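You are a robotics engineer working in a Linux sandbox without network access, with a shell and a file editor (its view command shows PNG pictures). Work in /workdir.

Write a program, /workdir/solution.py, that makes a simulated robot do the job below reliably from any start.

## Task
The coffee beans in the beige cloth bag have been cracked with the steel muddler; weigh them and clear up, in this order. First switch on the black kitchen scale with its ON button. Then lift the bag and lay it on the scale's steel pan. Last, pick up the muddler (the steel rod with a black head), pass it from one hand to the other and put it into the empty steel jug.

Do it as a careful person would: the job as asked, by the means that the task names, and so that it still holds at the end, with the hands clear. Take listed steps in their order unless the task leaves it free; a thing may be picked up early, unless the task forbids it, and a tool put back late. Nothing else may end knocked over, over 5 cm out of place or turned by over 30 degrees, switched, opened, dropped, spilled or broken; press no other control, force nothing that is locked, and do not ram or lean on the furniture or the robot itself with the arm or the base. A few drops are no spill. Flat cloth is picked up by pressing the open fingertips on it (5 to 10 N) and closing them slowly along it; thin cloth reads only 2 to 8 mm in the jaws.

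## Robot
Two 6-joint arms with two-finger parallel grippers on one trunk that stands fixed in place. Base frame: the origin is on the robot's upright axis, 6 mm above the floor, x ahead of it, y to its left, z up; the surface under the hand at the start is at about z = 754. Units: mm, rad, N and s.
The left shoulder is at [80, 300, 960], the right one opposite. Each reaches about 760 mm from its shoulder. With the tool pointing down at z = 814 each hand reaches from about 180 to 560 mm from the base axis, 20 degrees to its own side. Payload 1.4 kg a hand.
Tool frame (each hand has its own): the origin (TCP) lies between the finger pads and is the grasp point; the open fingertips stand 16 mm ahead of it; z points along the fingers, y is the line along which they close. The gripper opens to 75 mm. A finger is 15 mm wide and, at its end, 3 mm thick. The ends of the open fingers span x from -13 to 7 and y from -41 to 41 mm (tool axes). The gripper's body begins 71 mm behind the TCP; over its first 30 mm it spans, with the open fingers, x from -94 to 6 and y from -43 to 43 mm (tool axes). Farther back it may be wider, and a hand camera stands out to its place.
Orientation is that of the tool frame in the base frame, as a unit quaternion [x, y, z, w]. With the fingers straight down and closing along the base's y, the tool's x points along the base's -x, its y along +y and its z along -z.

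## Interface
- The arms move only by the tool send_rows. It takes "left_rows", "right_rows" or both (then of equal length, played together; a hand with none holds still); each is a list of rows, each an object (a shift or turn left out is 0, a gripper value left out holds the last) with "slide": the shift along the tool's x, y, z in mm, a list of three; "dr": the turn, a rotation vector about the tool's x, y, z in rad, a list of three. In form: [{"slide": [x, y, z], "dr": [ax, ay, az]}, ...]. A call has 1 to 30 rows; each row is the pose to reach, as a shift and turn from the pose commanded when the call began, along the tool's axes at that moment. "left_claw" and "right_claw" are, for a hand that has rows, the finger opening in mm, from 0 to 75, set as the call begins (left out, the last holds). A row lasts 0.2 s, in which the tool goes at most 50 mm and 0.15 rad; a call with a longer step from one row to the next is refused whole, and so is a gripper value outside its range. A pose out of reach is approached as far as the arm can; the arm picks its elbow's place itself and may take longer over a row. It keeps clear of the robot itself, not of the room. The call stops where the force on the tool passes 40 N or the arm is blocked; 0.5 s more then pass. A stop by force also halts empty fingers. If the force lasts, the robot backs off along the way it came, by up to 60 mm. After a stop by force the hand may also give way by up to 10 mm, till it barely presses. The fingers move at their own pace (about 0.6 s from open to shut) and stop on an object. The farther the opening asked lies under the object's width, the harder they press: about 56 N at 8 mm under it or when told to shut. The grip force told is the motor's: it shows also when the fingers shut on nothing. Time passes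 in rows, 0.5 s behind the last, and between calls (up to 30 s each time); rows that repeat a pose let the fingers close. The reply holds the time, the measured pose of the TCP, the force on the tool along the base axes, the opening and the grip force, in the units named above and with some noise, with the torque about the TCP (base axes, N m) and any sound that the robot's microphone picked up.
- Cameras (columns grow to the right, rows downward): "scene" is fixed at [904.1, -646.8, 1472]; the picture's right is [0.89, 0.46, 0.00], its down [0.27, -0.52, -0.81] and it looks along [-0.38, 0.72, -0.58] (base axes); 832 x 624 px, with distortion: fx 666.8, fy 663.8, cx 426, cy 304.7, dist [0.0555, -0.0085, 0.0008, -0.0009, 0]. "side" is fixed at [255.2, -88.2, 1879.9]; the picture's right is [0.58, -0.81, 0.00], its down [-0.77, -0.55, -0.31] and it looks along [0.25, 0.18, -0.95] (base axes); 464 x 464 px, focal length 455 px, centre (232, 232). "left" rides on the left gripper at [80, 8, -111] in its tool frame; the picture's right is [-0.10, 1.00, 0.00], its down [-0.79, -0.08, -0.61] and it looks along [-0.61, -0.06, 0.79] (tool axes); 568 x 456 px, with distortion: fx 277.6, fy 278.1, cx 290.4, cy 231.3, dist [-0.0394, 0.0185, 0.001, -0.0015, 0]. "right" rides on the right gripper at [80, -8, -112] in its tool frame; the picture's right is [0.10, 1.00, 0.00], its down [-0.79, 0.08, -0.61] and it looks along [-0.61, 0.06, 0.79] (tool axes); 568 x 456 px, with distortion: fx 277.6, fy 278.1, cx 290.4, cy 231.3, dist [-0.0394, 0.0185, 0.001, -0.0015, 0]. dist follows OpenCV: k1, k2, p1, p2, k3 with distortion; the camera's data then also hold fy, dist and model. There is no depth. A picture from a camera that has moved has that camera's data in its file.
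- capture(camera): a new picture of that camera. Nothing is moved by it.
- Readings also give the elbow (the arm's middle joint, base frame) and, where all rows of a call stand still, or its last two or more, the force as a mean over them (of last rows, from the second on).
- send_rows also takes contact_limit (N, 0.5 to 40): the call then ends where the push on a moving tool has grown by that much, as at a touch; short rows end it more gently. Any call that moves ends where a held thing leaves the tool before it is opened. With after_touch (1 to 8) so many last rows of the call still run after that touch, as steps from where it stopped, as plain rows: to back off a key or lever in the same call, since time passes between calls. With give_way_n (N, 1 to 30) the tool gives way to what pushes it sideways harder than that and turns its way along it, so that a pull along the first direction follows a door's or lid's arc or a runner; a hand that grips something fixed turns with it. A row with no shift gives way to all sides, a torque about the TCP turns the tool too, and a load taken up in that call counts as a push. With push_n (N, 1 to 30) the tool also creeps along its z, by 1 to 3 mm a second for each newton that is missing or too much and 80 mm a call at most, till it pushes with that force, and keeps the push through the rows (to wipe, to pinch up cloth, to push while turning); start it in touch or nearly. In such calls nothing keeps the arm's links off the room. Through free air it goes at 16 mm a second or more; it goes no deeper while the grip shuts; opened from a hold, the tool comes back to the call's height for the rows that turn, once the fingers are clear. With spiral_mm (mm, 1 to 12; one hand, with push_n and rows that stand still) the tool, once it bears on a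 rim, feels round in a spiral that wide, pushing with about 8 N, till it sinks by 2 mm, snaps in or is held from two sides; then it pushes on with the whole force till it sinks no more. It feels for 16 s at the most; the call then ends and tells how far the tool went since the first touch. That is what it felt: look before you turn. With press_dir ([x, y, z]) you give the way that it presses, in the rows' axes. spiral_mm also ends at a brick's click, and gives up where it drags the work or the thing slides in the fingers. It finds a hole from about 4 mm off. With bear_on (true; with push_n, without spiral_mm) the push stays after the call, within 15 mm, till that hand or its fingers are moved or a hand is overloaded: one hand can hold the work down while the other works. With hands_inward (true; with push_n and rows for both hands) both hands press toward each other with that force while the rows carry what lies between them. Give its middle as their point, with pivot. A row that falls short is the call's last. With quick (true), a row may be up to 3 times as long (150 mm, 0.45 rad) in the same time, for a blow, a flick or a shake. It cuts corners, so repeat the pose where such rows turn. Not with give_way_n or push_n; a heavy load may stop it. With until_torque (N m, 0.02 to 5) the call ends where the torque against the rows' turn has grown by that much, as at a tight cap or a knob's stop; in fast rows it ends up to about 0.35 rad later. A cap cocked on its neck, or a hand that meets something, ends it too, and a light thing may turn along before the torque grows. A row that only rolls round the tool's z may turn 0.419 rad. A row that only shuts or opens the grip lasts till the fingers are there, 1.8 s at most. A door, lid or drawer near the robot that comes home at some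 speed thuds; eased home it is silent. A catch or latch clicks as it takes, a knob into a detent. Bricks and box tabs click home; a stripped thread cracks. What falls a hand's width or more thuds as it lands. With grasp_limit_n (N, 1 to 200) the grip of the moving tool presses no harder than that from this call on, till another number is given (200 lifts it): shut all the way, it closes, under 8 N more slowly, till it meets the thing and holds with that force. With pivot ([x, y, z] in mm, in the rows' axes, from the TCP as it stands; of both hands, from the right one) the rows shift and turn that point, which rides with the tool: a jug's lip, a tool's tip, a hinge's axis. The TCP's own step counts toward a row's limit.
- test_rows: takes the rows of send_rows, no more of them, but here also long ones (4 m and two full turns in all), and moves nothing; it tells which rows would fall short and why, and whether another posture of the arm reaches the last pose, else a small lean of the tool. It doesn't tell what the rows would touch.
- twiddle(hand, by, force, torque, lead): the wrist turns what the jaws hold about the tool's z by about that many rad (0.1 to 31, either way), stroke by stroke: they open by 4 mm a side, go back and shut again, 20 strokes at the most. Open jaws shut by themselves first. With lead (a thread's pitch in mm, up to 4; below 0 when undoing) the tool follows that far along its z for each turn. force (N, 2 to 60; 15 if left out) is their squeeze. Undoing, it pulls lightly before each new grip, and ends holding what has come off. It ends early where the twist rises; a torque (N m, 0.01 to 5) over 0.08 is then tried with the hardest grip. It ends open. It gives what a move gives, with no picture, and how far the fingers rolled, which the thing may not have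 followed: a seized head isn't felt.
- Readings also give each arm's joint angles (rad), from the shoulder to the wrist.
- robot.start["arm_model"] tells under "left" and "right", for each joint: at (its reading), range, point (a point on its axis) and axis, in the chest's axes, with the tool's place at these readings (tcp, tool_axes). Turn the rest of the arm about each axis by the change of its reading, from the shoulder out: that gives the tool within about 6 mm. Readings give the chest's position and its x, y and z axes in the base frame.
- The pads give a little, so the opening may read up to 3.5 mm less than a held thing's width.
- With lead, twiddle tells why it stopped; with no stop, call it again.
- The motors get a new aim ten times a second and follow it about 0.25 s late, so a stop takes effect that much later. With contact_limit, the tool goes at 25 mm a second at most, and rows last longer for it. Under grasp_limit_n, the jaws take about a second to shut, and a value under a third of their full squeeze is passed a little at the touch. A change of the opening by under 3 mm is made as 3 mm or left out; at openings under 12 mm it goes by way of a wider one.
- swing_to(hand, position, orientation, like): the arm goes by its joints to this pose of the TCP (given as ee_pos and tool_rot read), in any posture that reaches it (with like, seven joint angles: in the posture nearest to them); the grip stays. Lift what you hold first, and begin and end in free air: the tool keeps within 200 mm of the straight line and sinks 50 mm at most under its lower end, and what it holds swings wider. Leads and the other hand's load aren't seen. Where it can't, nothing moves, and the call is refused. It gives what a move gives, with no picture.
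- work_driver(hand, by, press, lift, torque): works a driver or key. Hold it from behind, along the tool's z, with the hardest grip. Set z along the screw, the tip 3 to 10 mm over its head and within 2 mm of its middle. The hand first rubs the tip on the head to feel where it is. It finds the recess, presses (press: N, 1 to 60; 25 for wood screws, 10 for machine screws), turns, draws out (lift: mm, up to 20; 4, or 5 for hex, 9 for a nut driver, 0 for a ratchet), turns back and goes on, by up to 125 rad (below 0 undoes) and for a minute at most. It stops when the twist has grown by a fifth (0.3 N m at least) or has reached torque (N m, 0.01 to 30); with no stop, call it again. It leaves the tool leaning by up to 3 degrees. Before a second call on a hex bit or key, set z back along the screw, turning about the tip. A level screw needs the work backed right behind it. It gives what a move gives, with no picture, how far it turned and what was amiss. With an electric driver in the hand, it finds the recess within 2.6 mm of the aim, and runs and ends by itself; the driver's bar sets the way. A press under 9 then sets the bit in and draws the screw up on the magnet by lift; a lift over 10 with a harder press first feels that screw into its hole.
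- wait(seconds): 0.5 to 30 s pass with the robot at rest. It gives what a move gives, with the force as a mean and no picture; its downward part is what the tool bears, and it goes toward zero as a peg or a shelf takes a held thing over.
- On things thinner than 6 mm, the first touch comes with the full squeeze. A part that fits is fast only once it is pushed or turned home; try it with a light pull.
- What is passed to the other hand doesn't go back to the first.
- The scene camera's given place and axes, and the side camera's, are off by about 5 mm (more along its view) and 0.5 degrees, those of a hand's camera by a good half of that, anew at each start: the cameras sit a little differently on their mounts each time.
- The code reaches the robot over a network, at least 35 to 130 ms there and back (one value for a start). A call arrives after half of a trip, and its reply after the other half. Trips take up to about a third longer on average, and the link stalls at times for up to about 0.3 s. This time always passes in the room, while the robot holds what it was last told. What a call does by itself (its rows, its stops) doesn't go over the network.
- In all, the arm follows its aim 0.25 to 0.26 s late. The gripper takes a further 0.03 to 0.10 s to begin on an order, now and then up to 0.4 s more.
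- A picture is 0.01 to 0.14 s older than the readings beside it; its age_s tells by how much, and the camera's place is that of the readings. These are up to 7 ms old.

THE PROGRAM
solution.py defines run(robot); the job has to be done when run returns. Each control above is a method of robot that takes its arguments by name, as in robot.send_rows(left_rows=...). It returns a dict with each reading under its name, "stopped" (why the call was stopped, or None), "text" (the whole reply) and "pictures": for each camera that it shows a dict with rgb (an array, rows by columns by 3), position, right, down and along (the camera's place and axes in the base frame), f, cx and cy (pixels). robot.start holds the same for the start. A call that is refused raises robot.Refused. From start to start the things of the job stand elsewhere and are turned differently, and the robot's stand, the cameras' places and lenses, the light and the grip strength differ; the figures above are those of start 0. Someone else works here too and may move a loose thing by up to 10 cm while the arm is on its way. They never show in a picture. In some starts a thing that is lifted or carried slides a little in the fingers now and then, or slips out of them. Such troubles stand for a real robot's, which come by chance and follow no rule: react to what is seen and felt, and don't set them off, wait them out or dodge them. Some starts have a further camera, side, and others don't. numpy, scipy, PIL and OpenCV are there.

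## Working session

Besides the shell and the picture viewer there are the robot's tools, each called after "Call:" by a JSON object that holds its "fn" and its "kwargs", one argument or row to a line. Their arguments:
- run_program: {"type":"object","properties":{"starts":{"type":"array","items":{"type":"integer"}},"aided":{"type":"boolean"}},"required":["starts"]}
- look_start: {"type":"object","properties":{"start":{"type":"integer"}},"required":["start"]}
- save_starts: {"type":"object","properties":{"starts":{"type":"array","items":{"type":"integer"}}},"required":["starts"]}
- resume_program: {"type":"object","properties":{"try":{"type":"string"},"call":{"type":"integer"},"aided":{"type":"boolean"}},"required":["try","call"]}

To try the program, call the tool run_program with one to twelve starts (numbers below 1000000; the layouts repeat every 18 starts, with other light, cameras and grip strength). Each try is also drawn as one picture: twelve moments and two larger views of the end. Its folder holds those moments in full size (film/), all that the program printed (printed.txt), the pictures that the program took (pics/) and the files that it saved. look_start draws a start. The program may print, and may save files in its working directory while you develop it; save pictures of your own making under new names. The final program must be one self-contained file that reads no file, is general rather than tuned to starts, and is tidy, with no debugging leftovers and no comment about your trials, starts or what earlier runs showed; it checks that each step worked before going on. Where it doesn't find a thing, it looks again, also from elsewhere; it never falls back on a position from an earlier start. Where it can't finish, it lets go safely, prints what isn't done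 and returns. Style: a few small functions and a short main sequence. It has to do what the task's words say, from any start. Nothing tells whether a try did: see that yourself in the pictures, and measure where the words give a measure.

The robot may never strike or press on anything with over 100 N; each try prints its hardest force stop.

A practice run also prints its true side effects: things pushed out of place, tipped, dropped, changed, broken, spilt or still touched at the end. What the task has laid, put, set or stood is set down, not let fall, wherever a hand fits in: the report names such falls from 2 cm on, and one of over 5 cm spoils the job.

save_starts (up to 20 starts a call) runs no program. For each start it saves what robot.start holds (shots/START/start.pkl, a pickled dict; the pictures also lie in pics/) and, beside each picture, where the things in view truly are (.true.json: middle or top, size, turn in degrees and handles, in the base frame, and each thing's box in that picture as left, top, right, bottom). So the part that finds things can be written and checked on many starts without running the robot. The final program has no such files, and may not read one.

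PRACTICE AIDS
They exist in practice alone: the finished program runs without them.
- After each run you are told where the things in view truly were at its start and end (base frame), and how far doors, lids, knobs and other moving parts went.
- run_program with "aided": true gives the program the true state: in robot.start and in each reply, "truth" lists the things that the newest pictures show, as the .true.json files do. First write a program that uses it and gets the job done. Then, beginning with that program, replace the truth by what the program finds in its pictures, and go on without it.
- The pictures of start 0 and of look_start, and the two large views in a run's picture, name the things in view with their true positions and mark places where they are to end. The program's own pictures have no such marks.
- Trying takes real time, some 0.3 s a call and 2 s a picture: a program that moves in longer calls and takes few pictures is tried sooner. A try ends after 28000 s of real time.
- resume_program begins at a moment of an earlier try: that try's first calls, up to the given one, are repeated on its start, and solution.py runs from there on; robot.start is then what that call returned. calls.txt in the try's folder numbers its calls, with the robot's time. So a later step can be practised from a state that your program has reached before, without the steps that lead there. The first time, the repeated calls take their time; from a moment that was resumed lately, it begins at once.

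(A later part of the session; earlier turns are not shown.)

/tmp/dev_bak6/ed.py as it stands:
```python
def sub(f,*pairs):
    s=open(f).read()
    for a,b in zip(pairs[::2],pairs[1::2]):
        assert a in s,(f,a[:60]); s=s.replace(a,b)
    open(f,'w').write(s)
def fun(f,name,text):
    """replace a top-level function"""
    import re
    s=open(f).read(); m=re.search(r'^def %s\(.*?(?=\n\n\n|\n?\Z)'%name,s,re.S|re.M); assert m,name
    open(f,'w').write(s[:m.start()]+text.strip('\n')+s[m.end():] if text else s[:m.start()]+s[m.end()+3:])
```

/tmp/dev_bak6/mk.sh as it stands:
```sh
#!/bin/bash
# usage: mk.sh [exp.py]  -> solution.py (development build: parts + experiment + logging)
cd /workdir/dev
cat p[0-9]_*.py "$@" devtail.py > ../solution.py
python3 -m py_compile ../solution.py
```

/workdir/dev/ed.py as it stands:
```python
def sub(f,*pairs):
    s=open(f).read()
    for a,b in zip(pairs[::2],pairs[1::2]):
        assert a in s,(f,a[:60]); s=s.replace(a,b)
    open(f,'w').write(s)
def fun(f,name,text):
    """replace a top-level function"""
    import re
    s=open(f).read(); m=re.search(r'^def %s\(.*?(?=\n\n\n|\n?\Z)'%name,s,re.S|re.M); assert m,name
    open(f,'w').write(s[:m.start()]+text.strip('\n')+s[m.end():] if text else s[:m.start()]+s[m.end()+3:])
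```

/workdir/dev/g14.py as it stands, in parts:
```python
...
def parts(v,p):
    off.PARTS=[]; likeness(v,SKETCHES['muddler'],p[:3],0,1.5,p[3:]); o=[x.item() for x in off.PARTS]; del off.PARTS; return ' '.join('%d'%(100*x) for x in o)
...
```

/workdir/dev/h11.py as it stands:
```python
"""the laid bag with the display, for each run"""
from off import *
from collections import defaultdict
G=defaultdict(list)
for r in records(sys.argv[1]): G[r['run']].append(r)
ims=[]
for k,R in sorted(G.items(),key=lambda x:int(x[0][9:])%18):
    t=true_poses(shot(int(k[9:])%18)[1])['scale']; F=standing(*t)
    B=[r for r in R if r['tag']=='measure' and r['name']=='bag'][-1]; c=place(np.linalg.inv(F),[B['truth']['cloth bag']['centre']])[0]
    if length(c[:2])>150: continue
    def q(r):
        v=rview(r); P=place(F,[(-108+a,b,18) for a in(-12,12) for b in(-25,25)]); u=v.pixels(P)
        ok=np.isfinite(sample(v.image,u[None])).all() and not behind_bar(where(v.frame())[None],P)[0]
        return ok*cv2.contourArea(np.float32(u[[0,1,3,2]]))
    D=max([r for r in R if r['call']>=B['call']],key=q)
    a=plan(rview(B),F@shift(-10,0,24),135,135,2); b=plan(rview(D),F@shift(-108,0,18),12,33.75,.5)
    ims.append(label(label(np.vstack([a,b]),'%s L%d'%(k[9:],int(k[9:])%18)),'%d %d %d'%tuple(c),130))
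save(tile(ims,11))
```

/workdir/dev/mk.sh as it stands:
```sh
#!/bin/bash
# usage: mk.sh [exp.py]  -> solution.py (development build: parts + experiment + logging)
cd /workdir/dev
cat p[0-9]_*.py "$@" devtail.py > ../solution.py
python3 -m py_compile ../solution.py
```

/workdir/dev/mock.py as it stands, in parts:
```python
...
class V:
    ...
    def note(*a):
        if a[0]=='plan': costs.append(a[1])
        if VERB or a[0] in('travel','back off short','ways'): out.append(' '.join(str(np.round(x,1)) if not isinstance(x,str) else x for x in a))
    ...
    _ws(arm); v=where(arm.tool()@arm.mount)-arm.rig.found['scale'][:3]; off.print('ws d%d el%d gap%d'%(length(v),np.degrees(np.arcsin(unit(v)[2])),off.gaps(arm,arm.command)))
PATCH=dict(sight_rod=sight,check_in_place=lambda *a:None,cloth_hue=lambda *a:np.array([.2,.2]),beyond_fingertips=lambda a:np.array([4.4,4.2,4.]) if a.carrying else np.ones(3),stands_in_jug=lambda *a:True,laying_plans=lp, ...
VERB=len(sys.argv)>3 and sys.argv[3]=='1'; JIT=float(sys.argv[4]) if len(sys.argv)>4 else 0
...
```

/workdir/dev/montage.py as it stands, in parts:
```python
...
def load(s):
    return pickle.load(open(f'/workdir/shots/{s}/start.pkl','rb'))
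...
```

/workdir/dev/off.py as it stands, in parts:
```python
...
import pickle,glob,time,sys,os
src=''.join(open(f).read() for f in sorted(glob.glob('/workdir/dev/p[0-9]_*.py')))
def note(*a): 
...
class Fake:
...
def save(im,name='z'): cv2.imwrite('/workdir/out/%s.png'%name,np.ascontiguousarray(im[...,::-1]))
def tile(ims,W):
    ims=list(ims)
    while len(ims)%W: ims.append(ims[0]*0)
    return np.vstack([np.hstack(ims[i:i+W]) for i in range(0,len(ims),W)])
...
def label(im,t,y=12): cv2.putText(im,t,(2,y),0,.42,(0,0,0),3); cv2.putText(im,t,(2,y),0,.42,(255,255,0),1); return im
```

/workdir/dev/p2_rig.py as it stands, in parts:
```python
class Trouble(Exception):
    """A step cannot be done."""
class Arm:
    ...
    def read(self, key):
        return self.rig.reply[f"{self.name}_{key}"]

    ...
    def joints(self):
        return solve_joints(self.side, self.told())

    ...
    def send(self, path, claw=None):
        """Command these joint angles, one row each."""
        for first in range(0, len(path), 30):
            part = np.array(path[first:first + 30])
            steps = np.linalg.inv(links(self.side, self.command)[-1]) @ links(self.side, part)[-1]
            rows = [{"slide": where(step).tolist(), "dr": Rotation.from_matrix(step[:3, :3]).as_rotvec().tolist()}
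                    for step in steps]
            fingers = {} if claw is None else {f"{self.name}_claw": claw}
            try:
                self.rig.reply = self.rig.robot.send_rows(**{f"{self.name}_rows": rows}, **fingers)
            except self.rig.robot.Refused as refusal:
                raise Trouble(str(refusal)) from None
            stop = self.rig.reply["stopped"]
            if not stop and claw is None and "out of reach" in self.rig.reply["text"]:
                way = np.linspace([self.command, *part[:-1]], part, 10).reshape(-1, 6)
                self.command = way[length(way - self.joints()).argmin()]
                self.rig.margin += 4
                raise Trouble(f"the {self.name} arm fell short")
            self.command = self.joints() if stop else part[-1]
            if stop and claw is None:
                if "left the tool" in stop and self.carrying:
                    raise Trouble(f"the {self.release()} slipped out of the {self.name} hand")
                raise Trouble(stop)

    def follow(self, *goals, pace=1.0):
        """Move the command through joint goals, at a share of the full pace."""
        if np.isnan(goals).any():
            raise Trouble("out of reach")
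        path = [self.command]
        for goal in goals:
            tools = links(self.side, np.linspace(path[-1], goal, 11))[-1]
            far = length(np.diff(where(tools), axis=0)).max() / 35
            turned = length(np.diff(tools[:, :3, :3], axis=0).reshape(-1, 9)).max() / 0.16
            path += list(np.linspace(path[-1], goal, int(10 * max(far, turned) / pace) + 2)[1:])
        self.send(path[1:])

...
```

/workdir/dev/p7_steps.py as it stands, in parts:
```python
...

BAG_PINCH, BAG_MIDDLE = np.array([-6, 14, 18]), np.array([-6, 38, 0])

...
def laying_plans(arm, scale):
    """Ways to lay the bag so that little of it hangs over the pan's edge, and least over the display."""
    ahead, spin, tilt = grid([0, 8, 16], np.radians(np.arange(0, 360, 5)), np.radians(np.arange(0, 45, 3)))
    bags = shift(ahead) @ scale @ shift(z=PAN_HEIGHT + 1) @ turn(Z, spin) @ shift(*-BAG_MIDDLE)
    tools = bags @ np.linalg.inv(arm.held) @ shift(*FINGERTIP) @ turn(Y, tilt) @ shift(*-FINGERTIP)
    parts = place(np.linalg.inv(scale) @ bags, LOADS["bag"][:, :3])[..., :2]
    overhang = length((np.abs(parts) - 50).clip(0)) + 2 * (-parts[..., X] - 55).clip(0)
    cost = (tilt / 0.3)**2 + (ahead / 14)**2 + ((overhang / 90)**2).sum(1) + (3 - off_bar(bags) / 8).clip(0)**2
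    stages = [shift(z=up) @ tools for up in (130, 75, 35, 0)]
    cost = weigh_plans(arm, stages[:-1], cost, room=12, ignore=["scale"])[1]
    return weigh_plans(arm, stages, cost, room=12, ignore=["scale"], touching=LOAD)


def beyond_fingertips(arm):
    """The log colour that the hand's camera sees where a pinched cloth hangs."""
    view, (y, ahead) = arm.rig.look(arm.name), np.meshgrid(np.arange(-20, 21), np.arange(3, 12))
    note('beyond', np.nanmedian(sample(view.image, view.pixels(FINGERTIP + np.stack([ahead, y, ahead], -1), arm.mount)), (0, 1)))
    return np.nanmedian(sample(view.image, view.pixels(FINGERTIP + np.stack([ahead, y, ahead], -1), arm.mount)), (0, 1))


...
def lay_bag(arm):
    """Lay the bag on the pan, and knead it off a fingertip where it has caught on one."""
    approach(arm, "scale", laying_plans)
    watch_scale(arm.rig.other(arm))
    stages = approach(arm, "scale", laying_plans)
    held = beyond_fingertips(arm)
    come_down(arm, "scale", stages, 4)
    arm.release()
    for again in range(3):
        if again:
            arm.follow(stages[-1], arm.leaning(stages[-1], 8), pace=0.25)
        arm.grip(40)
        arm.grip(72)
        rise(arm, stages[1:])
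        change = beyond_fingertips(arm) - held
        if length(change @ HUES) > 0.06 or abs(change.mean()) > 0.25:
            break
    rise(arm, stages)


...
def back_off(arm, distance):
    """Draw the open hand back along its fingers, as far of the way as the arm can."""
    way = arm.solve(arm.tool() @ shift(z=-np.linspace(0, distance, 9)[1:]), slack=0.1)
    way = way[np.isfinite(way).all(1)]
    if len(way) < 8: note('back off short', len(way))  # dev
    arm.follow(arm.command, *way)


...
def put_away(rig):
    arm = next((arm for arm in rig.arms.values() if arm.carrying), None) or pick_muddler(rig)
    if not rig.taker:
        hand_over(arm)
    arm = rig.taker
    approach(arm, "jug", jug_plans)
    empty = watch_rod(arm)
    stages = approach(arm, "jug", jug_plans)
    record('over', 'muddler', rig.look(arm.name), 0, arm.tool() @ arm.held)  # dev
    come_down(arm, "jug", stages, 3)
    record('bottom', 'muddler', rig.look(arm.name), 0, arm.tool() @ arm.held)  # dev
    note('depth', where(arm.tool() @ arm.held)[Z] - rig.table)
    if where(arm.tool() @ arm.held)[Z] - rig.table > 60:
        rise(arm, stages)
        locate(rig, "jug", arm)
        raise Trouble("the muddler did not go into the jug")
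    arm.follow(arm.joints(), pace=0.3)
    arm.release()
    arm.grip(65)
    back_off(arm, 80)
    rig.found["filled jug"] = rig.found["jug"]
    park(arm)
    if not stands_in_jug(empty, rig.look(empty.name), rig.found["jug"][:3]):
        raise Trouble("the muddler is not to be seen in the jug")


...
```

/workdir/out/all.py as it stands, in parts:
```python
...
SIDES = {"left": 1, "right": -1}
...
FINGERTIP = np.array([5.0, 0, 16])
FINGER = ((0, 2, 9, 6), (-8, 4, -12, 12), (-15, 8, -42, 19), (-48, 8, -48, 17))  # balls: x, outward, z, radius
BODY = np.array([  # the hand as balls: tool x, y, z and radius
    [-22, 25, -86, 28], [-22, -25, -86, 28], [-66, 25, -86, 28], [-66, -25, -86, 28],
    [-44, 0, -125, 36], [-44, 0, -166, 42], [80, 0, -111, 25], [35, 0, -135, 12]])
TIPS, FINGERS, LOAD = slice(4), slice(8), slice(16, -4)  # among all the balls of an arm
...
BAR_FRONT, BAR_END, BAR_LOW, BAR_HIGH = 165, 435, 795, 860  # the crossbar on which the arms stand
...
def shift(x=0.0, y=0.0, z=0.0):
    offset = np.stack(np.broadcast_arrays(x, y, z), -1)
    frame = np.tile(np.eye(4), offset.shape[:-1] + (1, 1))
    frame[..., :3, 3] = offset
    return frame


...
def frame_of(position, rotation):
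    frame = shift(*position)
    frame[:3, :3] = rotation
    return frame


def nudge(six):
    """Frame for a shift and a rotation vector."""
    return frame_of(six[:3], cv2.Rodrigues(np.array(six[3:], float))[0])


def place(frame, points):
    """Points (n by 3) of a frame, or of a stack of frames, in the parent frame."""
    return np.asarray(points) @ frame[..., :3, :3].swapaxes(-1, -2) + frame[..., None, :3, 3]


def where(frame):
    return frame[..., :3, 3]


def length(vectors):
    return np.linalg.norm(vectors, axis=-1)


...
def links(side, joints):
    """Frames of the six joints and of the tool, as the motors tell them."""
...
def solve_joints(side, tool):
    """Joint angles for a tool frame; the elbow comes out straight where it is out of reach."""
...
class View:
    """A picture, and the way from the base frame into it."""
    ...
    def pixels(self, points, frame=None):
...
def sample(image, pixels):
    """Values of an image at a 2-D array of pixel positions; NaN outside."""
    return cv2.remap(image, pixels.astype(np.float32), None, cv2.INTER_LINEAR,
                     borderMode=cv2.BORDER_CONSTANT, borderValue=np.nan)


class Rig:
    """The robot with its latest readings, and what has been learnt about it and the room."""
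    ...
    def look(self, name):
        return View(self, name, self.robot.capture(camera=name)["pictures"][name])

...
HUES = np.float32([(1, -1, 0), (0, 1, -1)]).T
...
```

```bash
cd /workdir/dev; cat > /tmp/e.py <<'E'
import sys; sys.path.insert(0,'/workdir/dev')
from ed import *
sub('p2_rig.py','''            if not stop and claw is None and "out of reach" in self.rig.reply["text"]:
                way = np.linspace([self.command, *part[:-1]], part, 10).reshape(-1, 6)
                self.command = way[length(way - self.joints()).argmin()]
                self.rig.margin += 4
                raise Trouble(f"the {self.name} arm fell short")
            self.command = self.joints() if stop else part[-1]
''','''            self.command = self.joints() if stop else part[-1]
            if not stop and "out of reach" in self.rig.reply["text"]:
                stop = f"the {self.name} arm fell short"
                self.recover(12 if claw is None else 0)
''','''    def follow(self''','''    def recover(self, away):
        """Give the arm a known command again after rows that fell short, so far up and away from the body."""
        tool = shift(away, 0, away) @ self.told()
        self.rig.margin += 4
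        try:
            self.rig.reply = self.rig.robot.swing_to(hand=self.name, position=where(tool).tolist(),
                                                     orientation=self.read("tool_rot"), like=self.read("joint angles"))
        except self.rig.robot.Refused:
            tool = self.told()
        self.command = self.joints() if self.rig.reply["stopped"] else solve_joints(self.side, tool)

    def follow(self''')
sub('p7_steps.py','cost, room=12, ignore=["scale"], touching=LOAD)','cost, ignore=["scale"], touching=LOAD)',
'''    back_off(arm, 80)
    rig.found["filled jug"] = rig.found["jug"]
''','''    rig.found["filled jug"] = rig.found["jug"]
    back_off(arm, 80)
''')
E
python3 /tmp/e.py; cat > k3.py <<'E'
from off import *
import re
def body(side,q,gap):
    F=links(side,q)[-1]; parts=np.vstack([[[x,s*(gap/2+o),z,r] for x,o,z,r in FINGER for s in(1,-1)],BODY]); x,y,z=place(F,parts[:,:3]).T
    bar=np.max([x-BAR_FRONT,z-BAR_HIGH,BAR_LOW-z,abs(y)-BAR_END],0)-parts[:,3]; sh=np.maximum(np.hypot(x-60,y-300*side)-58,z-1020)-parts[:,3]
    return 'bar %.0f(%d) sh %.0f(%d) cam %s'%(bar.min(),bar.argmin(),sh.min(),sh.argmin(),np.round([x[14],y[14],z[14]]))
for s in (110,146):
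    L,R=pickle.load(open(f'/workdir/runs/028_start{s}/log.pkl','rb'))
    first=min(i for i,(n,k,d) in enumerate(L) if 'out of reach' in d.get('text',''))
    told=lambda d:frame_of(d['right_ee_pos'],Rotation.from_quat(d['right_tool_rot']).as_matrix())
    C=told(L[0][2])
    for i,(n,k,d) in enumerate(L[:first+1]):
        if 'right_rows' not in k: continue
        r=k['right_rows'][-1]; C=C@nudge(np.r_[r['slide'],r['dr']])
        if d['stopped']: C=told(d)
        if i>first-13: q=solve_joints(-1,C); print(i,k.get('right_claw'),where(C),q,body(-1,q,72),d['right_ft_force'])
    print(L[first][2]['text'][-700:])
E
python3 k3.py
```

```text
122 None [ 249.71 -318.    814.23] [-0.07 -0.19  2.46  0.59 -0.03 -0.23] bar 13(14) sh 6(14) cam [ 143. -332.  898.] [-4.0, 1.2, 12.5]
123 40 [ 249.71 -318.    814.23] [-0.07 -0.19  2.46  0.59 -0.03 -0.23] bar 13(14) sh 6(14) cam [ 143. -332.  898.] [-1.0, 0.6, 6.6]
124 72 [ 249.71 -318.    814.23] [-0.07 -0.19  2.46  0.59 -0.03 -0.23] bar 13(14) sh 6(14) cam [ 143. -332.  898.] [-2.1, 0.3, 5.9]
125 None [ 259.71 -318.33  893.07] [-0.07 -0.37  2.23  0.97 -0.04 -0.23] bar 70(4) sh 13(14) cam [ 150. -333.  974.] [0.3, 0.4, -2.3]
127 None [ 240.61 -316.55  809.2 ] [-0.07 -0.17  2.46  0.6  -0.04 -0.23] bar 12(14) sh 0(14) cam [ 137. -332.  897.] [0.4, -0.5, 6.2]
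128 40 [ 262.7 -323.   820.5] [-0.08 -0.19  2.43  0.57 -0.02 -0.24] bar 16(14) sh 16(14) cam [ 152. -336.  901.] [-0.8, -0.5, 1.9]
129 72 [ 262.7 -323.   820.5] [-0.08 -0.19  2.43  0.57 -0.02 -0.24] bar 16(14) sh 16(14) cam [ 152. -336.  901.] [-0.5, 1.6, 2.4]
130 None [ 259.71 -318.33  893.07] [-0.07 -0.37  2.23  0.97 -0.04 -0.23] bar 70(4) sh 13(14) cam [ 150. -333.  974.] [0.1, 0.3, -2.1]
132 None [ 240.61 -316.55  809.2 ] [-0.07 -0.17  2.46  0.6  -0.04 -0.23] bar 12(14) sh 0(14) cam [ 137. -332.  897.] [-0.3, 1.9, 7.5]
133 40 [ 240.61 -316.55  809.2 ] [-0.07 -0.17  2.46  0.6  -0.04 -0.23] bar 12(14) sh 0(14) cam [ 137. -332.  897.] [1.1, 0.0, 7.6]
134 72 [ 240.61 -316.55  809.2 ] [-0.07 -0.17  2.46  0.6  -0.04 -0.23] bar 12(14) sh 0(14) cam [ 137. -332.  897.] [-0.4, -0.5, 0.9]
03, -1.121]
left_elbow: [89.9, 256.9, 1222.0]
right_ee_pos: [261.9, -322.8, 820.6]
right_tool_rot: [-0.081, 0.984, -0.019, 0.159]
right_ft_force: [-0.4, -0.5, 0.9]
right_mean force: [-0.46, 0.12, 1.57]
right_torque: [0.0, 0.05, -0.02]
right_finger_gap: 72.2
right_grip_force: 0.1
right_joint angles: [-0.072, -0.192, 0.0, 2.674, 0.335, 1.559, -0.234]
right_elbow: [30.0, -297.9, 1219.0]
right hand out of reach, approached as far as the arm can: row 1 (row 1: the arm can't take that pose from this posture; short by 0.0 mm and 0.087 rad)
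right joints allow a turn about the tool's z of: [1.92, -1.571]
chest position: [0.1, 0.2, 960.0]
chest axes: [[1.0, 0.0, 0.0], [0.0, 1.0, 0.0], [0.0, 0.0, 1.0]]
109 None [ 258.03 -316.04  850.88] [-0.06 -0.29  2.35  0.77 -0.03 -0.23] bar 48(14) sh 12(14) cam [ 149. -332.  933.] [-1.1, 1.2, 0.4]
114 None [ 248.2  -315.27  811.65] [-0.06 -0.17  2.46  0.58 -0.04 -0.23] bar 12(14) sh 5(14) cam [ 142. -331.  897.] [-3.0, -1.0, 13.3]
115 40 [ 248.2  -315.27  811.65] [-0.06 -0.17  2.46  0.58 -0.04 -0.23] bar 12(14) sh 5(14) cam [ 142. -331.  897.] [-2.3, -0.6, 6.9]
116 72 [ 248.2  -315.27  811.65] [-0.06 -0.17  2.46  0.58 -0.04 -0.23] bar 12(14) sh 5(14) cam [ 142. -331.  897.] [-2.6, 0.2, 6.7]
117 None [ 257.59 -316.86  893.69] [-0.07 -0.37  2.22  0.99 -0.04 -0.24] bar 68(4) sh 12(14) cam [ 149. -333.  976.] [1.8, -0.1, -2.8]
119 None [ 239.05 -315.22  810.04] [-0.07 -0.17  2.46  0.62 -0.04 -0.24] bar 14(14) sh -0(14) cam [ 136. -332.  899.] [3.0, 0.4, 5.7]
120 40 [ 239.05 -315.22  810.04] [-0.07 -0.17  2.46  0.62 -0.04 -0.24] bar 14(14) sh -0(14) cam [ 136. -332.  899.] [0.0, -0.5, 5.7]
121 72 [ 239.05 -315.22  810.04] [-0.07 -0.17  2.46  0.62 -0.04 -0.24] bar 14(14) sh -0(14) cam [ 136. -332.  899.] [-0.7, 0.7, 1.6]
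1.101, -1.115]
left_elbow: [89.9, 256.0, 1222.1]
right_ee_pos: [255.5, -315.5, 818.5]
right_tool_rot: [-0.085, 0.985, 0.002, 0.151]
right_ft_force: [-0.7, 0.7, 1.6]
right_mean force: [-1.1, 0.36, 1.61]
right_torque: [-0.09, -0.02, 0.04]
right_finger_gap: 71.8
right_grip_force: 0.0
right_joint angles: [-0.07, -0.19, 0.0, 2.679, 0.354, 1.52, -0.236]
right_elbow: [29.8, -298.0, 1218.9]
right hand out of reach, approached as far as the arm can: row 1 (row 1: the arm can't take that pose from this posture; short by 0.0 mm and 0.052 rad)
right joints allow a turn about the tool's z of: [1.745, -1.396]
chest position: [0.0, 0.0, 960.0]
chest axes: [[1.0, 0.0, 0.0], [0.0, 1.0, 0.0], [0.0, 0.0, 1.0]]
```

```bash
cd /workdir/dev; cat > k4.py <<'E'
from off import *
ims=[]
for f in sorted(glob.glob('/workdir/runs/028_*/log.pkl')+glob.glob('/workdir/runs/027_start74/log.pkl')+glob.glob('/workdir/runs/023_start72/log.pkl')+glob.glob('/workdir/runs/023_start56/log.pkl')):
    L,R=pickle.load(open(f,'rb')); rig=Rig(Fake(L[0][2]))
    i,n=[(i,n) for i,(c,k,d) in enumerate(L) for n in SIDES if k.get(n+'_claw')==72][0]; arm=rig.arms[n]
    caps=[j for j,(c,k,d) in enumerate(L) if c=='capture' and k['camera']==n]
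    a=[j for j in caps if j<i][-3]; b=[j for j in caps if j>i][0]
    def V(j):
        rig.reply=[d for c,k,d in L[:j] if c=='send_rows'][-1]; return View(rig,n,L[j][2]['pictures'][n])
    def zone(v,aside):
        y,ahead=np.meshgrid(np.arange(-20,21),np.arange(3,12)); p=v.pixels(FINGERTIP+np.stack([ahead-aside,y,ahead],-1),arm.mount)
        return np.nanmedian(sample(v.image,p),(0,1)),p
    h=zone(V(a),0)[0]; v=V(b); dip=np.degrees(np.arcsin(-arm.told()[2,2])); im=v.picture['rgb'].copy(); o=[]
    for aside in(0,15,30):
        c,p=zone(v,aside); o.append('%.2f %.2f|'%(length((c-h)@HUES),(c-h).mean())); cv2.polylines(im,[np.int32([p[0,0],p[0,-1],p[-1,-1],p[-1,0]])],True,(255,255,0))
    print(f.split('/')[-2],'dip %d'%dip,*o); ims.append(label(im[:330,130:450].copy(),f.split('/')[-2]))
save(tile(ims,5))
E
python3 k4.py
```

```text
023_start56 dip 70 0.01 0.19| 0.13 0.24| 0.12 0.32|
023_start72 dip 26 0.19 0.99| 0.37 0.87| 0.43 0.89|
027_start74 dip 84 0.03 0.12| 0.01 0.33| 0.10 0.40|
028_start110 dip 72 0.03 0.18| 0.09 0.36| 0.14 0.43|
028_start128 dip 72 0.02 0.53| 0.24 0.54| 0.33 0.53|
028_start129 dip 43 0.47 0.29| 0.16 0.36| 0.07 0.35|
028_start132 dip 50 0.15 0.46| 0.32 0.66| 0.32 0.63|
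028_start133 dip 26 0.23 1.28| 0.23 0.90| 0.38 0.86|
028_start134 dip 69 0.06 0.26| 0.13 0.44| 0.13 0.39|
028_start135 dip 44 0.15 0.42| 0.51 0.12| 0.53 0.18|
028_start137 dip 50 0.14 0.27| 0.24 0.46| 0.09 0.38|
028_start141 dip 30 0.18 0.79| 0.20 0.66| 0.10 0.80|
028_start142 dip 46 0.09 0.33| 0.48 0.42| 0.30 0.36|
028_start146 dip 73 0.03 0.10| 0.16 0.35| 0.23 0.37|
028_start153 dip 45 0.16 0.35| 0.45 0.10| 0.47 0.14|
```

View /workdir/out/z.png

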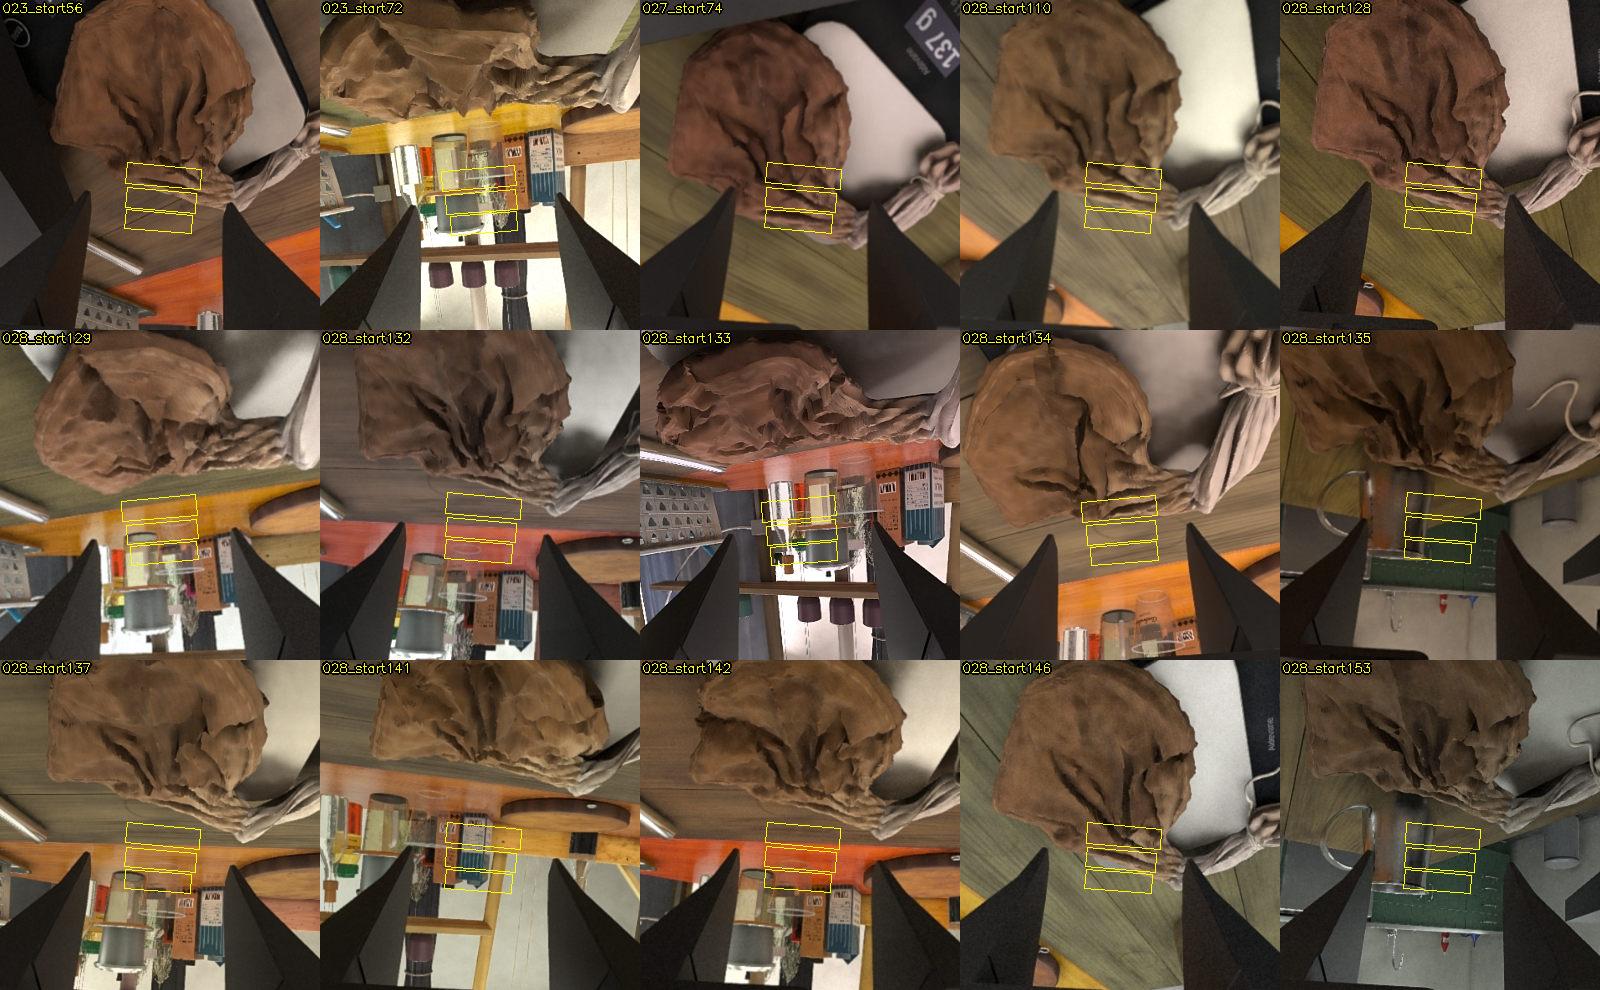

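```bash
cd /workdir/dev; cat > /tmp/e.py <<'E'
import sys; sys.path.insert(0,'/workdir/dev')
from ed import *
fun('p7_steps.py','beyond_fingertips','''
def beyond_fingertips(arm, inward=0):
    """The log colour that the hand's camera sees where a pinched cloth hangs, or so far in between the fingers."""
    view, (y, ahead) = arm.rig.look(arm.name), np.meshgrid(np.arange(-20, 21), np.arange(3, 12))
    patch = FINGERTIP + np.stack([ahead - inward, y, ahead], -1)
    note('beyond', np.nanmedian(sample(view.image, view.pixels(patch, arm.mount)), (0, 1)))
    return np.nanmedian(sample(view.image, view.pixels(patch, arm.mount)), (0, 1))
''')
sub('p7_steps.py','change = beyond_fingertips(arm) - held','change = beyond_fingertips(arm, 30 if arm.tool()[Z, Z] < -0.85 else 0) - held')
E
python3 /tmp/e.py; export OMP_NUM_THREADS=1; python3 h11.py '028_*';  python3 mock.py 0 18 | cut -c1-160
```

```text
multiprocessing.pool.RemoteTraceback: 
"""
Traceback (most recent call last):
  File "/workdir/dev/mock.py", line 38, in one
    t=time.time(); off.run(m)
                   ~~~~~~~^^^
  File "/workdir/out/all.py", line 1312, in run
    while steps and attempt(steps[0][0], rig, 7):
                    ~~~~~~~^^^^^^^^^^^^^^^^^^^^^
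  File "/workdir/out/all.py", line 1300, in attempt
    step(subject)
    ~~~~^^^^^^^^^
  File "/workdir/out/all.py", line 1050, in weigh_bag
    lay_bag(arm)
    ~~~~~~~^^^^^
  File "/workdir/out/all.py", line 1028, in lay_bag
    change = beyond_fingertips(arm, 30 if arm.tool()[Z, Z] < -0.85 else 0) - held
             ~~~~~~~~~~~~~~~~~^^^^^^^^^^^^^^^^^^^^^^^^^^^^^^^^^^^^^^^^^^^^
TypeError: <lambda>() takes 1 positional argument but 2 were given
"""

The above exception was the direct cause of the following exception:

Traceback (most recent call last):
  File "/workdir/dev/mock.py", line 51, in <module>
    for l in p.imap(one,range(int(sys.argv[1]),int(sys.argv[2]))): print(l,flush=True)
             ~~~~~~^^^^^^^^^^^^^^^^^^^^^^^^^^^^^^^^^^^^^^^^^^^^^^
TypeError: <lambda>() takes 1 positional argument but 2 were given
```

View /workdir/out/z.png

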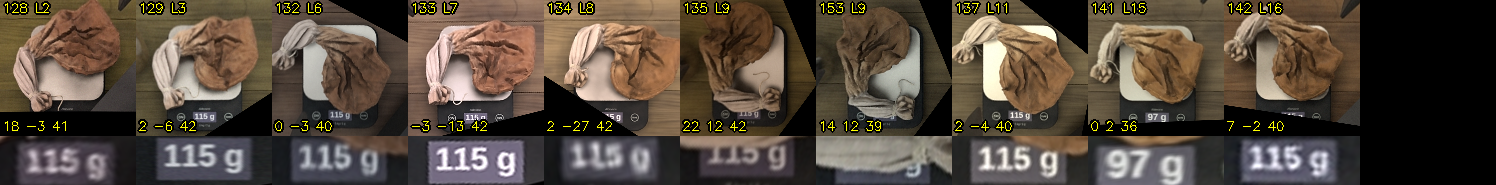

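```bash
cd /workdir/dev; sed -i 's/np.array(\[-6, 38, 0\])/np.array([-8, 44, 0])/' p7_steps.py; sed -i 's/beyond_fingertips=lambda a:/beyond_fingertips=lambda a,i=0:/' mock.py; export OMP_NUM_THREADS=1; python3 mock.py 0 18 | cut -c1-130; for s in 134 141 135; do grep -E 'off pan|pinch|pivot|TROUBLE' ../runs/028_start$s/notes.txt; done; ./mk.sh
```

```text
 0 11s rows 988 costs [1.1 0.1 1.1 3.2 2.5 0.6 0.1 0.6 1.6 1.1 0.7 1.1 0.1 0.  0.2 0.5 0.2] !! spin -15 tilt 0 ahead 0; !! ws d423
 1 12s rows 1009 costs [1.7 0.1 1.7 3.  1.6 0.7 0.4 0.7 1.7 1.1 0.6 1.1 0.  0.  0.2 0.2 0.2] !! spin -25 tilt 0 ahead 0; !! ws d42
 2 11s rows 1024 costs [3.  0.5 3.  1.8 0.2 4.1 0.7 4.1 2.4 0.9 1.  0.9 1.6 0.4 0.  0.4 0. ] !! spin 35 tilt 18 ahead 8; !! ws d41
 3 11s rows 1028 costs [1.1 0.1 1.1 2.5 0.7 1.4 0.1 1.4 1.6 1.  0.7 1.  0.  0.  0.2 0.2 0.2] !! spin 0 tilt 6 ahead 8; !! ws d422 
 4 11s rows 1043 costs [1.1 0.1 1.1 3.3 2.9 0.7 0.1 0.7 1.4 1.  0.7 1.  0.  0.  0.3 0.3 0.3] !! spin -25 tilt 0 ahead 0; !! ws d42
 5 11s rows 1084 costs [1.1 0.1 1.1 3.1 2.  1.  0.1 1.  1.6 1.  0.7 1.  0.  0.  0.2 0.3 0.2] !! spin -20 tilt 6 ahead 0; !! ws d42
 6 11s rows 935 costs [1.6 0.1 1.6 2.4 0.6 1.9 0.2 1.9 2.5 2.4 0.8 2.4 0.8 0.9 0.1 0.2 0.1] !! spin -15 tilt 15 ahead 0; !! ws d42
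 7 11s rows 994 costs [1.1 0.1 1.1 3.4 3.2 0.6 0.1 0.6 1.6 1.  0.6 1.  0.  0.  0.2 0.3 0.2] !! spin -15 tilt 0 ahead 0; !! ws d421
 8 11s rows 1007 costs [1.9 1.8 1.9 1.7 0.2 1.2 0.5 1.2 1.9 1.1 0.7 3.3 7.9 2.4 0.5 0.  0.4 4.7 0.4] !! spin -30 tilt 9 ahead 0; !
 9 11s rows 909 costs [1.3 0.1 1.3 2.5 0.6 3.3 0.1 3.3 1.8 1.  1.2 1.  1.2 0.4 0.  0.4 0. ] !! spin 85 tilt 6 ahead 8; !! ws d423 
10 11s rows 959 costs [1.3 0.  1.3 3.  1.5 1.5 0.2 1.5 1.5 1.1 0.7 1.1 0.  0.  0.3 0.4 0.3] !! spin 10 tilt 6 ahead 8; !! ws d412 
11 11s rows 1054 costs [1.3 0.1 1.3 2.7 1.  2.5 0.5 2.5 1.7 0.9 0.8 0.9 1.5 0.5 0.1 0.3 0.1] !! spin -65 tilt 9 ahead 8; !! ws d50
12 11s rows 950 costs [1.4 0.  1.4 3.1 1.7 0.7 0.  0.7 1.5 1.  0.7 1.  0.  0.  0.2 0.7 0.2] !! spin -30 tilt 3 ahead 0; !! ws d417
13 11s rows 998 costs [1.1 0.1 1.1 3.1 1.7 0.6 0.1 0.6 1.6 1.1 0.7 1.1 0.1 0.1 0.  2.  0. ] !! spin -15 tilt 0 ahead 0; !! ws d415
14 10s rows 978 costs [1.1 0.  1.1 3.1 1.5 0.6 0.1 0.6 1.6 1.1 0.7 1.1 0.1 0.  0.3 0.4 0.3] !! spin -15 tilt 0 ahead 0; !! ws d423
15 10s rows 959 costs [1.2 0.  1.2 3.4 2.7 1.9 0.2 1.9 1.7 0.9 1.  0.9 0.1 0.  0.2 0.4 0.2] !! spin -50 tilt 6 ahead 8; !! ws d426
16 10s rows 963 costs [1.3 0.1 1.3 2.5 0.8 2.2 0.1 2.2 2.4 0.9 2.5 0.9 0.6 0.1 0.  0.3 0. ] !! spin -25 tilt 18 ahead 0; !! ws d42
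17 10s rows 1013 costs [1.1 0.1 1.1 3.2 2.6 0.6 0.1 0.6 1.7 1.4 0.7 1.4 0.1 0.  0.  0.8 0. ] !! spin -15 tilt 0 ahead 0; !! ws d41
76 off pan [-359.65, -259.86, -29.0]
108 pinch [[-9.2, 13.85, 20.46]] 6.8
135 off pan [-14.33, 25.5, -29.0]
197 pivot left -1.0 0.57 0.25
211 pivot right -0.5 0.68 0.57
69 off pan [-365.47, -241.78, -29.0]
96 pinch [[-24.2, -2.55, 15.1]] 4.6
127 off pan [5.58, -6.3, -29.0]
159 pivot left 8.0 0.58 0.26
160 TROUBLE the muddler has turned in the fingers
166 pivot left 3.0 0.57 0.26
181 pivot right 0.0 0.54 0.16
74 off pan [-363.95, -254.37, -29.0]
96 pinch [[-6.61, 10.56, 16.71]] 1.9
123 off pan [-17.61, 13.41, -29.0]
156 pivot left 8.5 0.56 0.24
157 TROUBLE the muddler has turned in the fingers
163 pivot left 0.0 0.56 0.28
175 pivot right -1.5 0.51 0.31
```

```bash
cd /workdir/dev; sed -i 's|cost = (tilt / 0.3)\*\*2 + (ahead / 14)|cost = (tilt / 0.35)**2 + (ahead / 12)|; s|+ 2 \* (-parts\[..., X\] - 55)|+ 2.5 * (-parts[..., X] - 58)|' p7_steps.py; cat > x12.py <<'E'


_lay_bag, _beyond, _done = lay_bag, beyond_fingertips, []
def lay_bag(arm):
    global beyond_fingertips
    if not _done:
        _done.append(1); arm.rig.margin = -8 - 12 * (int(abs(arm.rig.errors[3]) * 1e6) % 2); note('MARGIN', arm.rig.margin)
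    beyond_fingertips = lambda *a: np.ones(3)
    try: _lay_bag(arm)
    finally:
        beyond_fingertips = _beyond
        if not arm.carrying: arm.rig.margin = max(arm.rig.margin, 9)
E
./mk.sh x12.py
```

```text
(no output)
```

Call:
{"fn": "run_program", "kwargs": {
  "starts": [110,146,164,153],
  "aided": true
}}

```text
start 110: the program ran to its end; ended at 400 s after 236 calls; force stops 0; side effects: none; picture: runs/030_start110/film.png
truly, at the start (base frame, mm): power button middle [227.0, -178.0, 770.0], slid to -0.0 (shut 0.0, open 1.0); cloth bag middle [695.0, -394.0, 784.0]; scale pan top [263.0, -291.0, 777.0], turned -138.0 degrees; steel muddler middle [147.0, -521.0, 766.0], turned -138.0 degrees; steel milk jug middle [474.0, -133.0, 808.0], turned 8.0 degrees; kitchen scale middle [243.0, -268.0, 765.0], turned -138.0 degrees; tare button middle [156.0, -242.0, 770.0], slid to -0.0 (shut 0.0, open 1.0); drawstring middle [697.0, -294.0, 761.0]; clear plastic cup middle [456.0, -615.0, 803.0], turned -118.0 degrees; round wooden board middle [669.0, -443.0, 766.0], turned -138.0 degrees; filter plate middle [439.0, -735.0, 875.0], turned -138.0 degrees; coffee drip filter middle [439.0, -735.0, 919.0], turned -138.0 degrees; measuring jug middle [431.0, -717.0, 812.0], turned 112.0 degrees; filter lid middle [439.0, -735.0, 975.0], turned -138.0 degrees
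truly, at the end (base frame, mm): power button middle [227.0, -178.0, 770.0], slid to -0.0 (shut 0.0, open 1.0); cloth bag middle [272.0, -304.0, 793.0]; scale pan top [263.0, -291.0, 777.0], turned -138.0 degrees; steel muddler middle [445.0, -118.0, 862.0], turned -122.0 degrees; steel milk jug middle [474.0, -133.0, 808.0], turned 8.0 degrees; kitchen scale middle [243.0, -268.0, 765.0], turned -138.0 degrees; drawstring middle [286.0, -211.0, 792.0]; tare button middle [156.0, -242.0, 770.0], slid to -0.0 (shut 0.0, open 1.0); clear plastic cup middle [456.0, -615.0, 803.0], turned -118.0 degrees; filter lid middle [439.0, -735.0, 975.0], turned -138.0 degrees; coffee drip filter middle [439.0, -735.0, 919.0], turned -138.0 degrees; filter plate middle [439.0, -735.0, 875.0], turned -138.0 degrees; measuring jug middle [431.0, -717.0, 812.0], turned 112.0 degrees
truly, parts that move: power button slides from 0 (shut) to 1 (open) mm: -0 at the start, -0 to 1.1 on the way, -0 at the end; tare button slides from 0 (shut) to 1 (open) mm: -0 at the start, -0 to -0 on the way, -0 at the end; wire clasp turns from 0 (shut) to 100 (open) degrees: -0 at the start, -0 to -0 on the way, -0 at the end; swing stopper turns from 0 (shut) to 110 (open) degrees: 0 at the start, 0 to 0 on the way, 0 at the end; frother button slides from 0 (shut) to 1 (open) mm: -0 at the start, -0 to -0 on the way, -0 at the end
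weigh_bag: the right arm fell short
weigh_bag: the right arm fell short
Done.

start 146: the program ran to its end; ended at 361 s after 216 calls; force stops 0; side effects: none; picture: runs/030_start146/film.png
truly, at the start (base frame, mm): power button middle [227.0, -178.0, 770.0], slid to -0.0 (shut 0.0, open 1.0); cloth bag middle [695.0, -394.0, 784.0]; scale pan top [263.0, -291.0, 777.0], turned -138.0 degrees; steel muddler middle [147.0, -521.0, 766.0], turned -138.0 degrees; steel milk jug middle [474.0, -133.0, 808.0], turned 8.0 degrees; kitchen scale middle [243.0, -268.0, 765.0], turned -138.0 degrees; drawstring middle [697.0, -294.0, 761.0]; clear plastic cup middle [456.0, -615.0, 803.0], turned -118.0 degrees; round wooden board middle [669.0, -443.0, 766.0], turned -138.0 degrees; filter plate middle [439.0, -735.0, 875.0], turned -138.0 degrees; coffee drip filter middle [439.0, -735.0, 919.0], turned -138.0 degrees; measuring jug middle [431.0, -717.0, 812.0], turned 112.0 degrees; filter lid middle [439.0, -735.0, 975.0], turned -138.0 degrees
truly, at the end (base frame, mm): power button middle [227.0, -178.0, 770.0], slid to -0.0 (shut 0.0, open 1.0); cloth bag middle [273.0, -328.0, 794.0]; scale pan top [263.0, -291.0, 777.0], turned -138.0 degrees; steel muddler middle [444.0, -117.0, 863.0], turned -123.0 degrees; steel milk jug middle [474.0, -132.0, 808.0], turned 8.0 degrees; drawstring middle [265.0, -258.0, 785.0]; kitchen scale middle [243.0, -268.0, 765.0], turned -138.0 degrees; clear plastic cup middle [456.0, -615.0, 803.0], turned -118.0 degrees; filter lid middle [439.0, -735.0, 975.0], turned -138.0 degrees; coffee drip filter middle [439.0, -735.0, 919.0], turned -138.0 degrees; filter plate middle [439.0, -735.0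, 875.0], turned -138.0 degrees; measuring jug middle [431.0, -717.0, 812.0], turned 112.0 degrees
truly, parts that move: power button slides from 0 (shut) to 1 (open) mm: -0 at the start, -0 to 0.9 on the way, -0 at the end; tare button slides from 0 (shut) to 1 (open) mm: -0 at the start, -0 to -0 on the way, -0 at the end; wire clasp turns from 0 (shut) to 100 (open) degrees: -0 at the start, -0 to -0 on the way, -0 at the end; swing stopper turns from 0 (shut) to 110 (open) degrees: 0 at the start, 0 to 0 on the way, 0 at the end; frother button slides from 0 (shut) to 1 (open) mm: -0 at the start, -0 to -0 on the way, -0 at the end
Done.

start 164: the program ran to its end; ended at 370 s after 228 calls; force stops 0; side effects: none; picture: runs/030_start164/film.png
truly, at the start (base frame, mm): power button middle [227.0, -178.0, 770.0], slid to -0.0 (shut 0.0, open 1.0); cloth bag middle [695.0, -394.0, 784.0]; scale pan top [263.0, -291.0, 777.0], turned -138.0 degrees; steel muddler middle [147.0, -521.0, 766.0], turned -138.0 degrees; steel milk jug middle [474.0, -133.0, 808.0], turned 8.0 degrees; kitchen scale middle [243.0, -268.0, 765.0], turned -138.0 degrees; tare button middle [156.0, -242.0, 770.0], slid to -0.0 (shut 0.0, open 1.0); drawstring middle [697.0, -294.0, 761.0]; clear plastic cup middle [456.0, -615.0, 803.0], turned -118.0 degrees; round wooden board middle [669.0, -443.0, 766.0], turned -138.0 degrees; filter plate middle [439.0, -735.0, 875.0], turned -138.0 degrees; coffee drip filter middle [439.0, -735.0, 919.0], turned -138.0 degrees; measuring jug middle [431.0, -717.0, 812.0], turned 112.0 degrees; filter lid middle [439.0, -735.0, 975.0], turned -138.0 degrees
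truly, at the end (base frame, mm): power button middle [227.0, -178.0, 770.0], slid to -0.0 (shut 0.0, open 1.0); cloth bag middle [277.0, -307.0, 791.0]; scale pan top [263.0, -291.0, 777.0], turned -138.0 degrees; steel muddler middle [445.0, -118.0, 862.0], turned -121.0 degrees; steel milk jug middle [474.0, -133.0, 808.0], turned 8.0 degrees; kitchen scale middle [243.0, -268.0, 765.0], turned -138.0 degrees; drawstring middle [255.0, -219.0, 782.0]; tare button middle [156.0, -242.0, 770.0], slid to -0.0 (shut 0.0, open 1.0); clear plastic cup middle [456.0, -615.0, 803.0], turned -118.0 degrees; filter lid middle [439.0, -735.0, 975.0], turned -138.0 degrees; coffee drip filter middle [439.0, -735.0, 919.0], turned -138.0 degrees; filter plate middle [439.0, -735.0, 875.0], turned -138.0 degrees; measuring jug middle [431.0, -717.0, 812.0], turned 112.0 degrees
truly, parts that move: power button slides from 0 (shut) to 1 (open) mm: -0 at the start, -0 to 1.2 on the way, -0 at the end; tare button slides from 0 (shut) to 1 (open) mm: -0 at the start, -0 to -0 on the way, -0 at the end; wire clasp turns from 0 (shut) to 100 (open) degrees: -0 at the start, -0 to -0 on the way, -0 at the end; swing stopper turns from 0 (shut) to 110 (open) degrees: 0 at the start, 0 to 0 on the way, 0 at the end; whisk turns from 0 (shut) to 360 (open) degrees: 0.1 at the start, 0.1 to 0.1 on the way, 0.1 at the end
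weigh_bag: the right arm fell short
Done.

start 153: the program ran to its end; ended at 344 s after 210 calls; force stops 0; side effects: none; picture: runs/030_start153/film.png
truly, at the start (base frame, mm): power button middle [273.0, -173.0, 773.0], slid to -0.0 (shut 0.0, open 1.0); cloth bag middle [742.0, -386.0, 787.0]; scale pan top [309.0, -286.0, 781.0], turned -138.0 degrees; steel muddler middle [194.0, -517.0, 769.0], turned -138.0 degrees; steel milk jug middle [431.0, -194.0, 812.0], turned -55.0 degrees; kitchen scale middle [289.0, -263.0, 769.0], turned -138.0 degrees; tare button middle [202.0, -237.0, 773.0], slid to -0.0 (shut 0.0, open 1.0); clear plastic cup middle [505.0, -609.0, 806.0], turned -118.0 degrees; drawstring middle [744.0, -286.0, 764.0]; round wooden board middle [716.0, -435.0, 769.0], turned -138.0 degrees; filter plate middle [488.0, -729.0, 879.0], turned -138.0 degrees; coffee drip filter middle [488.0, -729.0, 922.0], turned -138.0 degrees; measuring jug middle [480.0, -711.0, 815.0], turned 112.0 degrees; filter lid middle [488.0, -729.0, 978.0], turned -138.0 degrees
truly, at the end (base frame, mm): power button middle [273.0, -173.0, 773.0], slid to -0.0 (shut 0.0, open 1.0); cloth bag middle [328.0, -290.0, 796.0]; scale pan top [309.0, -286.0, 781.0], turned -138.0 degrees; steel muddler middle [405.0, -157.0, 864.0], turned -138.0 degrees; steel milk jug middle [431.0, -193.0, 812.0], turned -56.0 degrees; drawstring middle [223.0, -289.0, 781.0]; kitchen scale middle [289.0, -263.0, 769.0], turned -138.0 degrees; tare button middle [202.0, -237.0, 773.0], slid to -0.0 (shut 0.0, open 1.0); clear plastic cup middle [505.0, -609.0, 806.0], turned -118.0 degrees; filter lid middle [488.0, -729.0, 978.0], turned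 -138.0 degrees; coffee drip filter middle [488.0, -729.0, 922.0], turned -138.0 degrees; filter plate middle [488.0, -729.0, 879.0], turned -138.0 degrees; measuring jug middle [480.0, -711.0, 815.0], turned 112.0 degrees
truly, parts that move: power button slides from 0 (shut) to 1 (open) mm: -0 at the start, -0 to 1.2 on the way, -0 at the end; tare button slides from 0 (shut) to 1 (open) mm: -0 at the start, -0 to -0 on the way, -0 at the end; wire clasp turns from 0 (shut) to 100 (open) degrees: -0 at the start, -0 to -0 on the way, -0 at the end; swing stopper turns from 0 (shut) to 110 (open) degrees: 0 at the start, 0 to 0 on the way, 0 at the end; frother button slides from 0 (shut) to 1 (open) mm: -0 at the start, -0 to -0 on the way, -0 at the end
Done.
```

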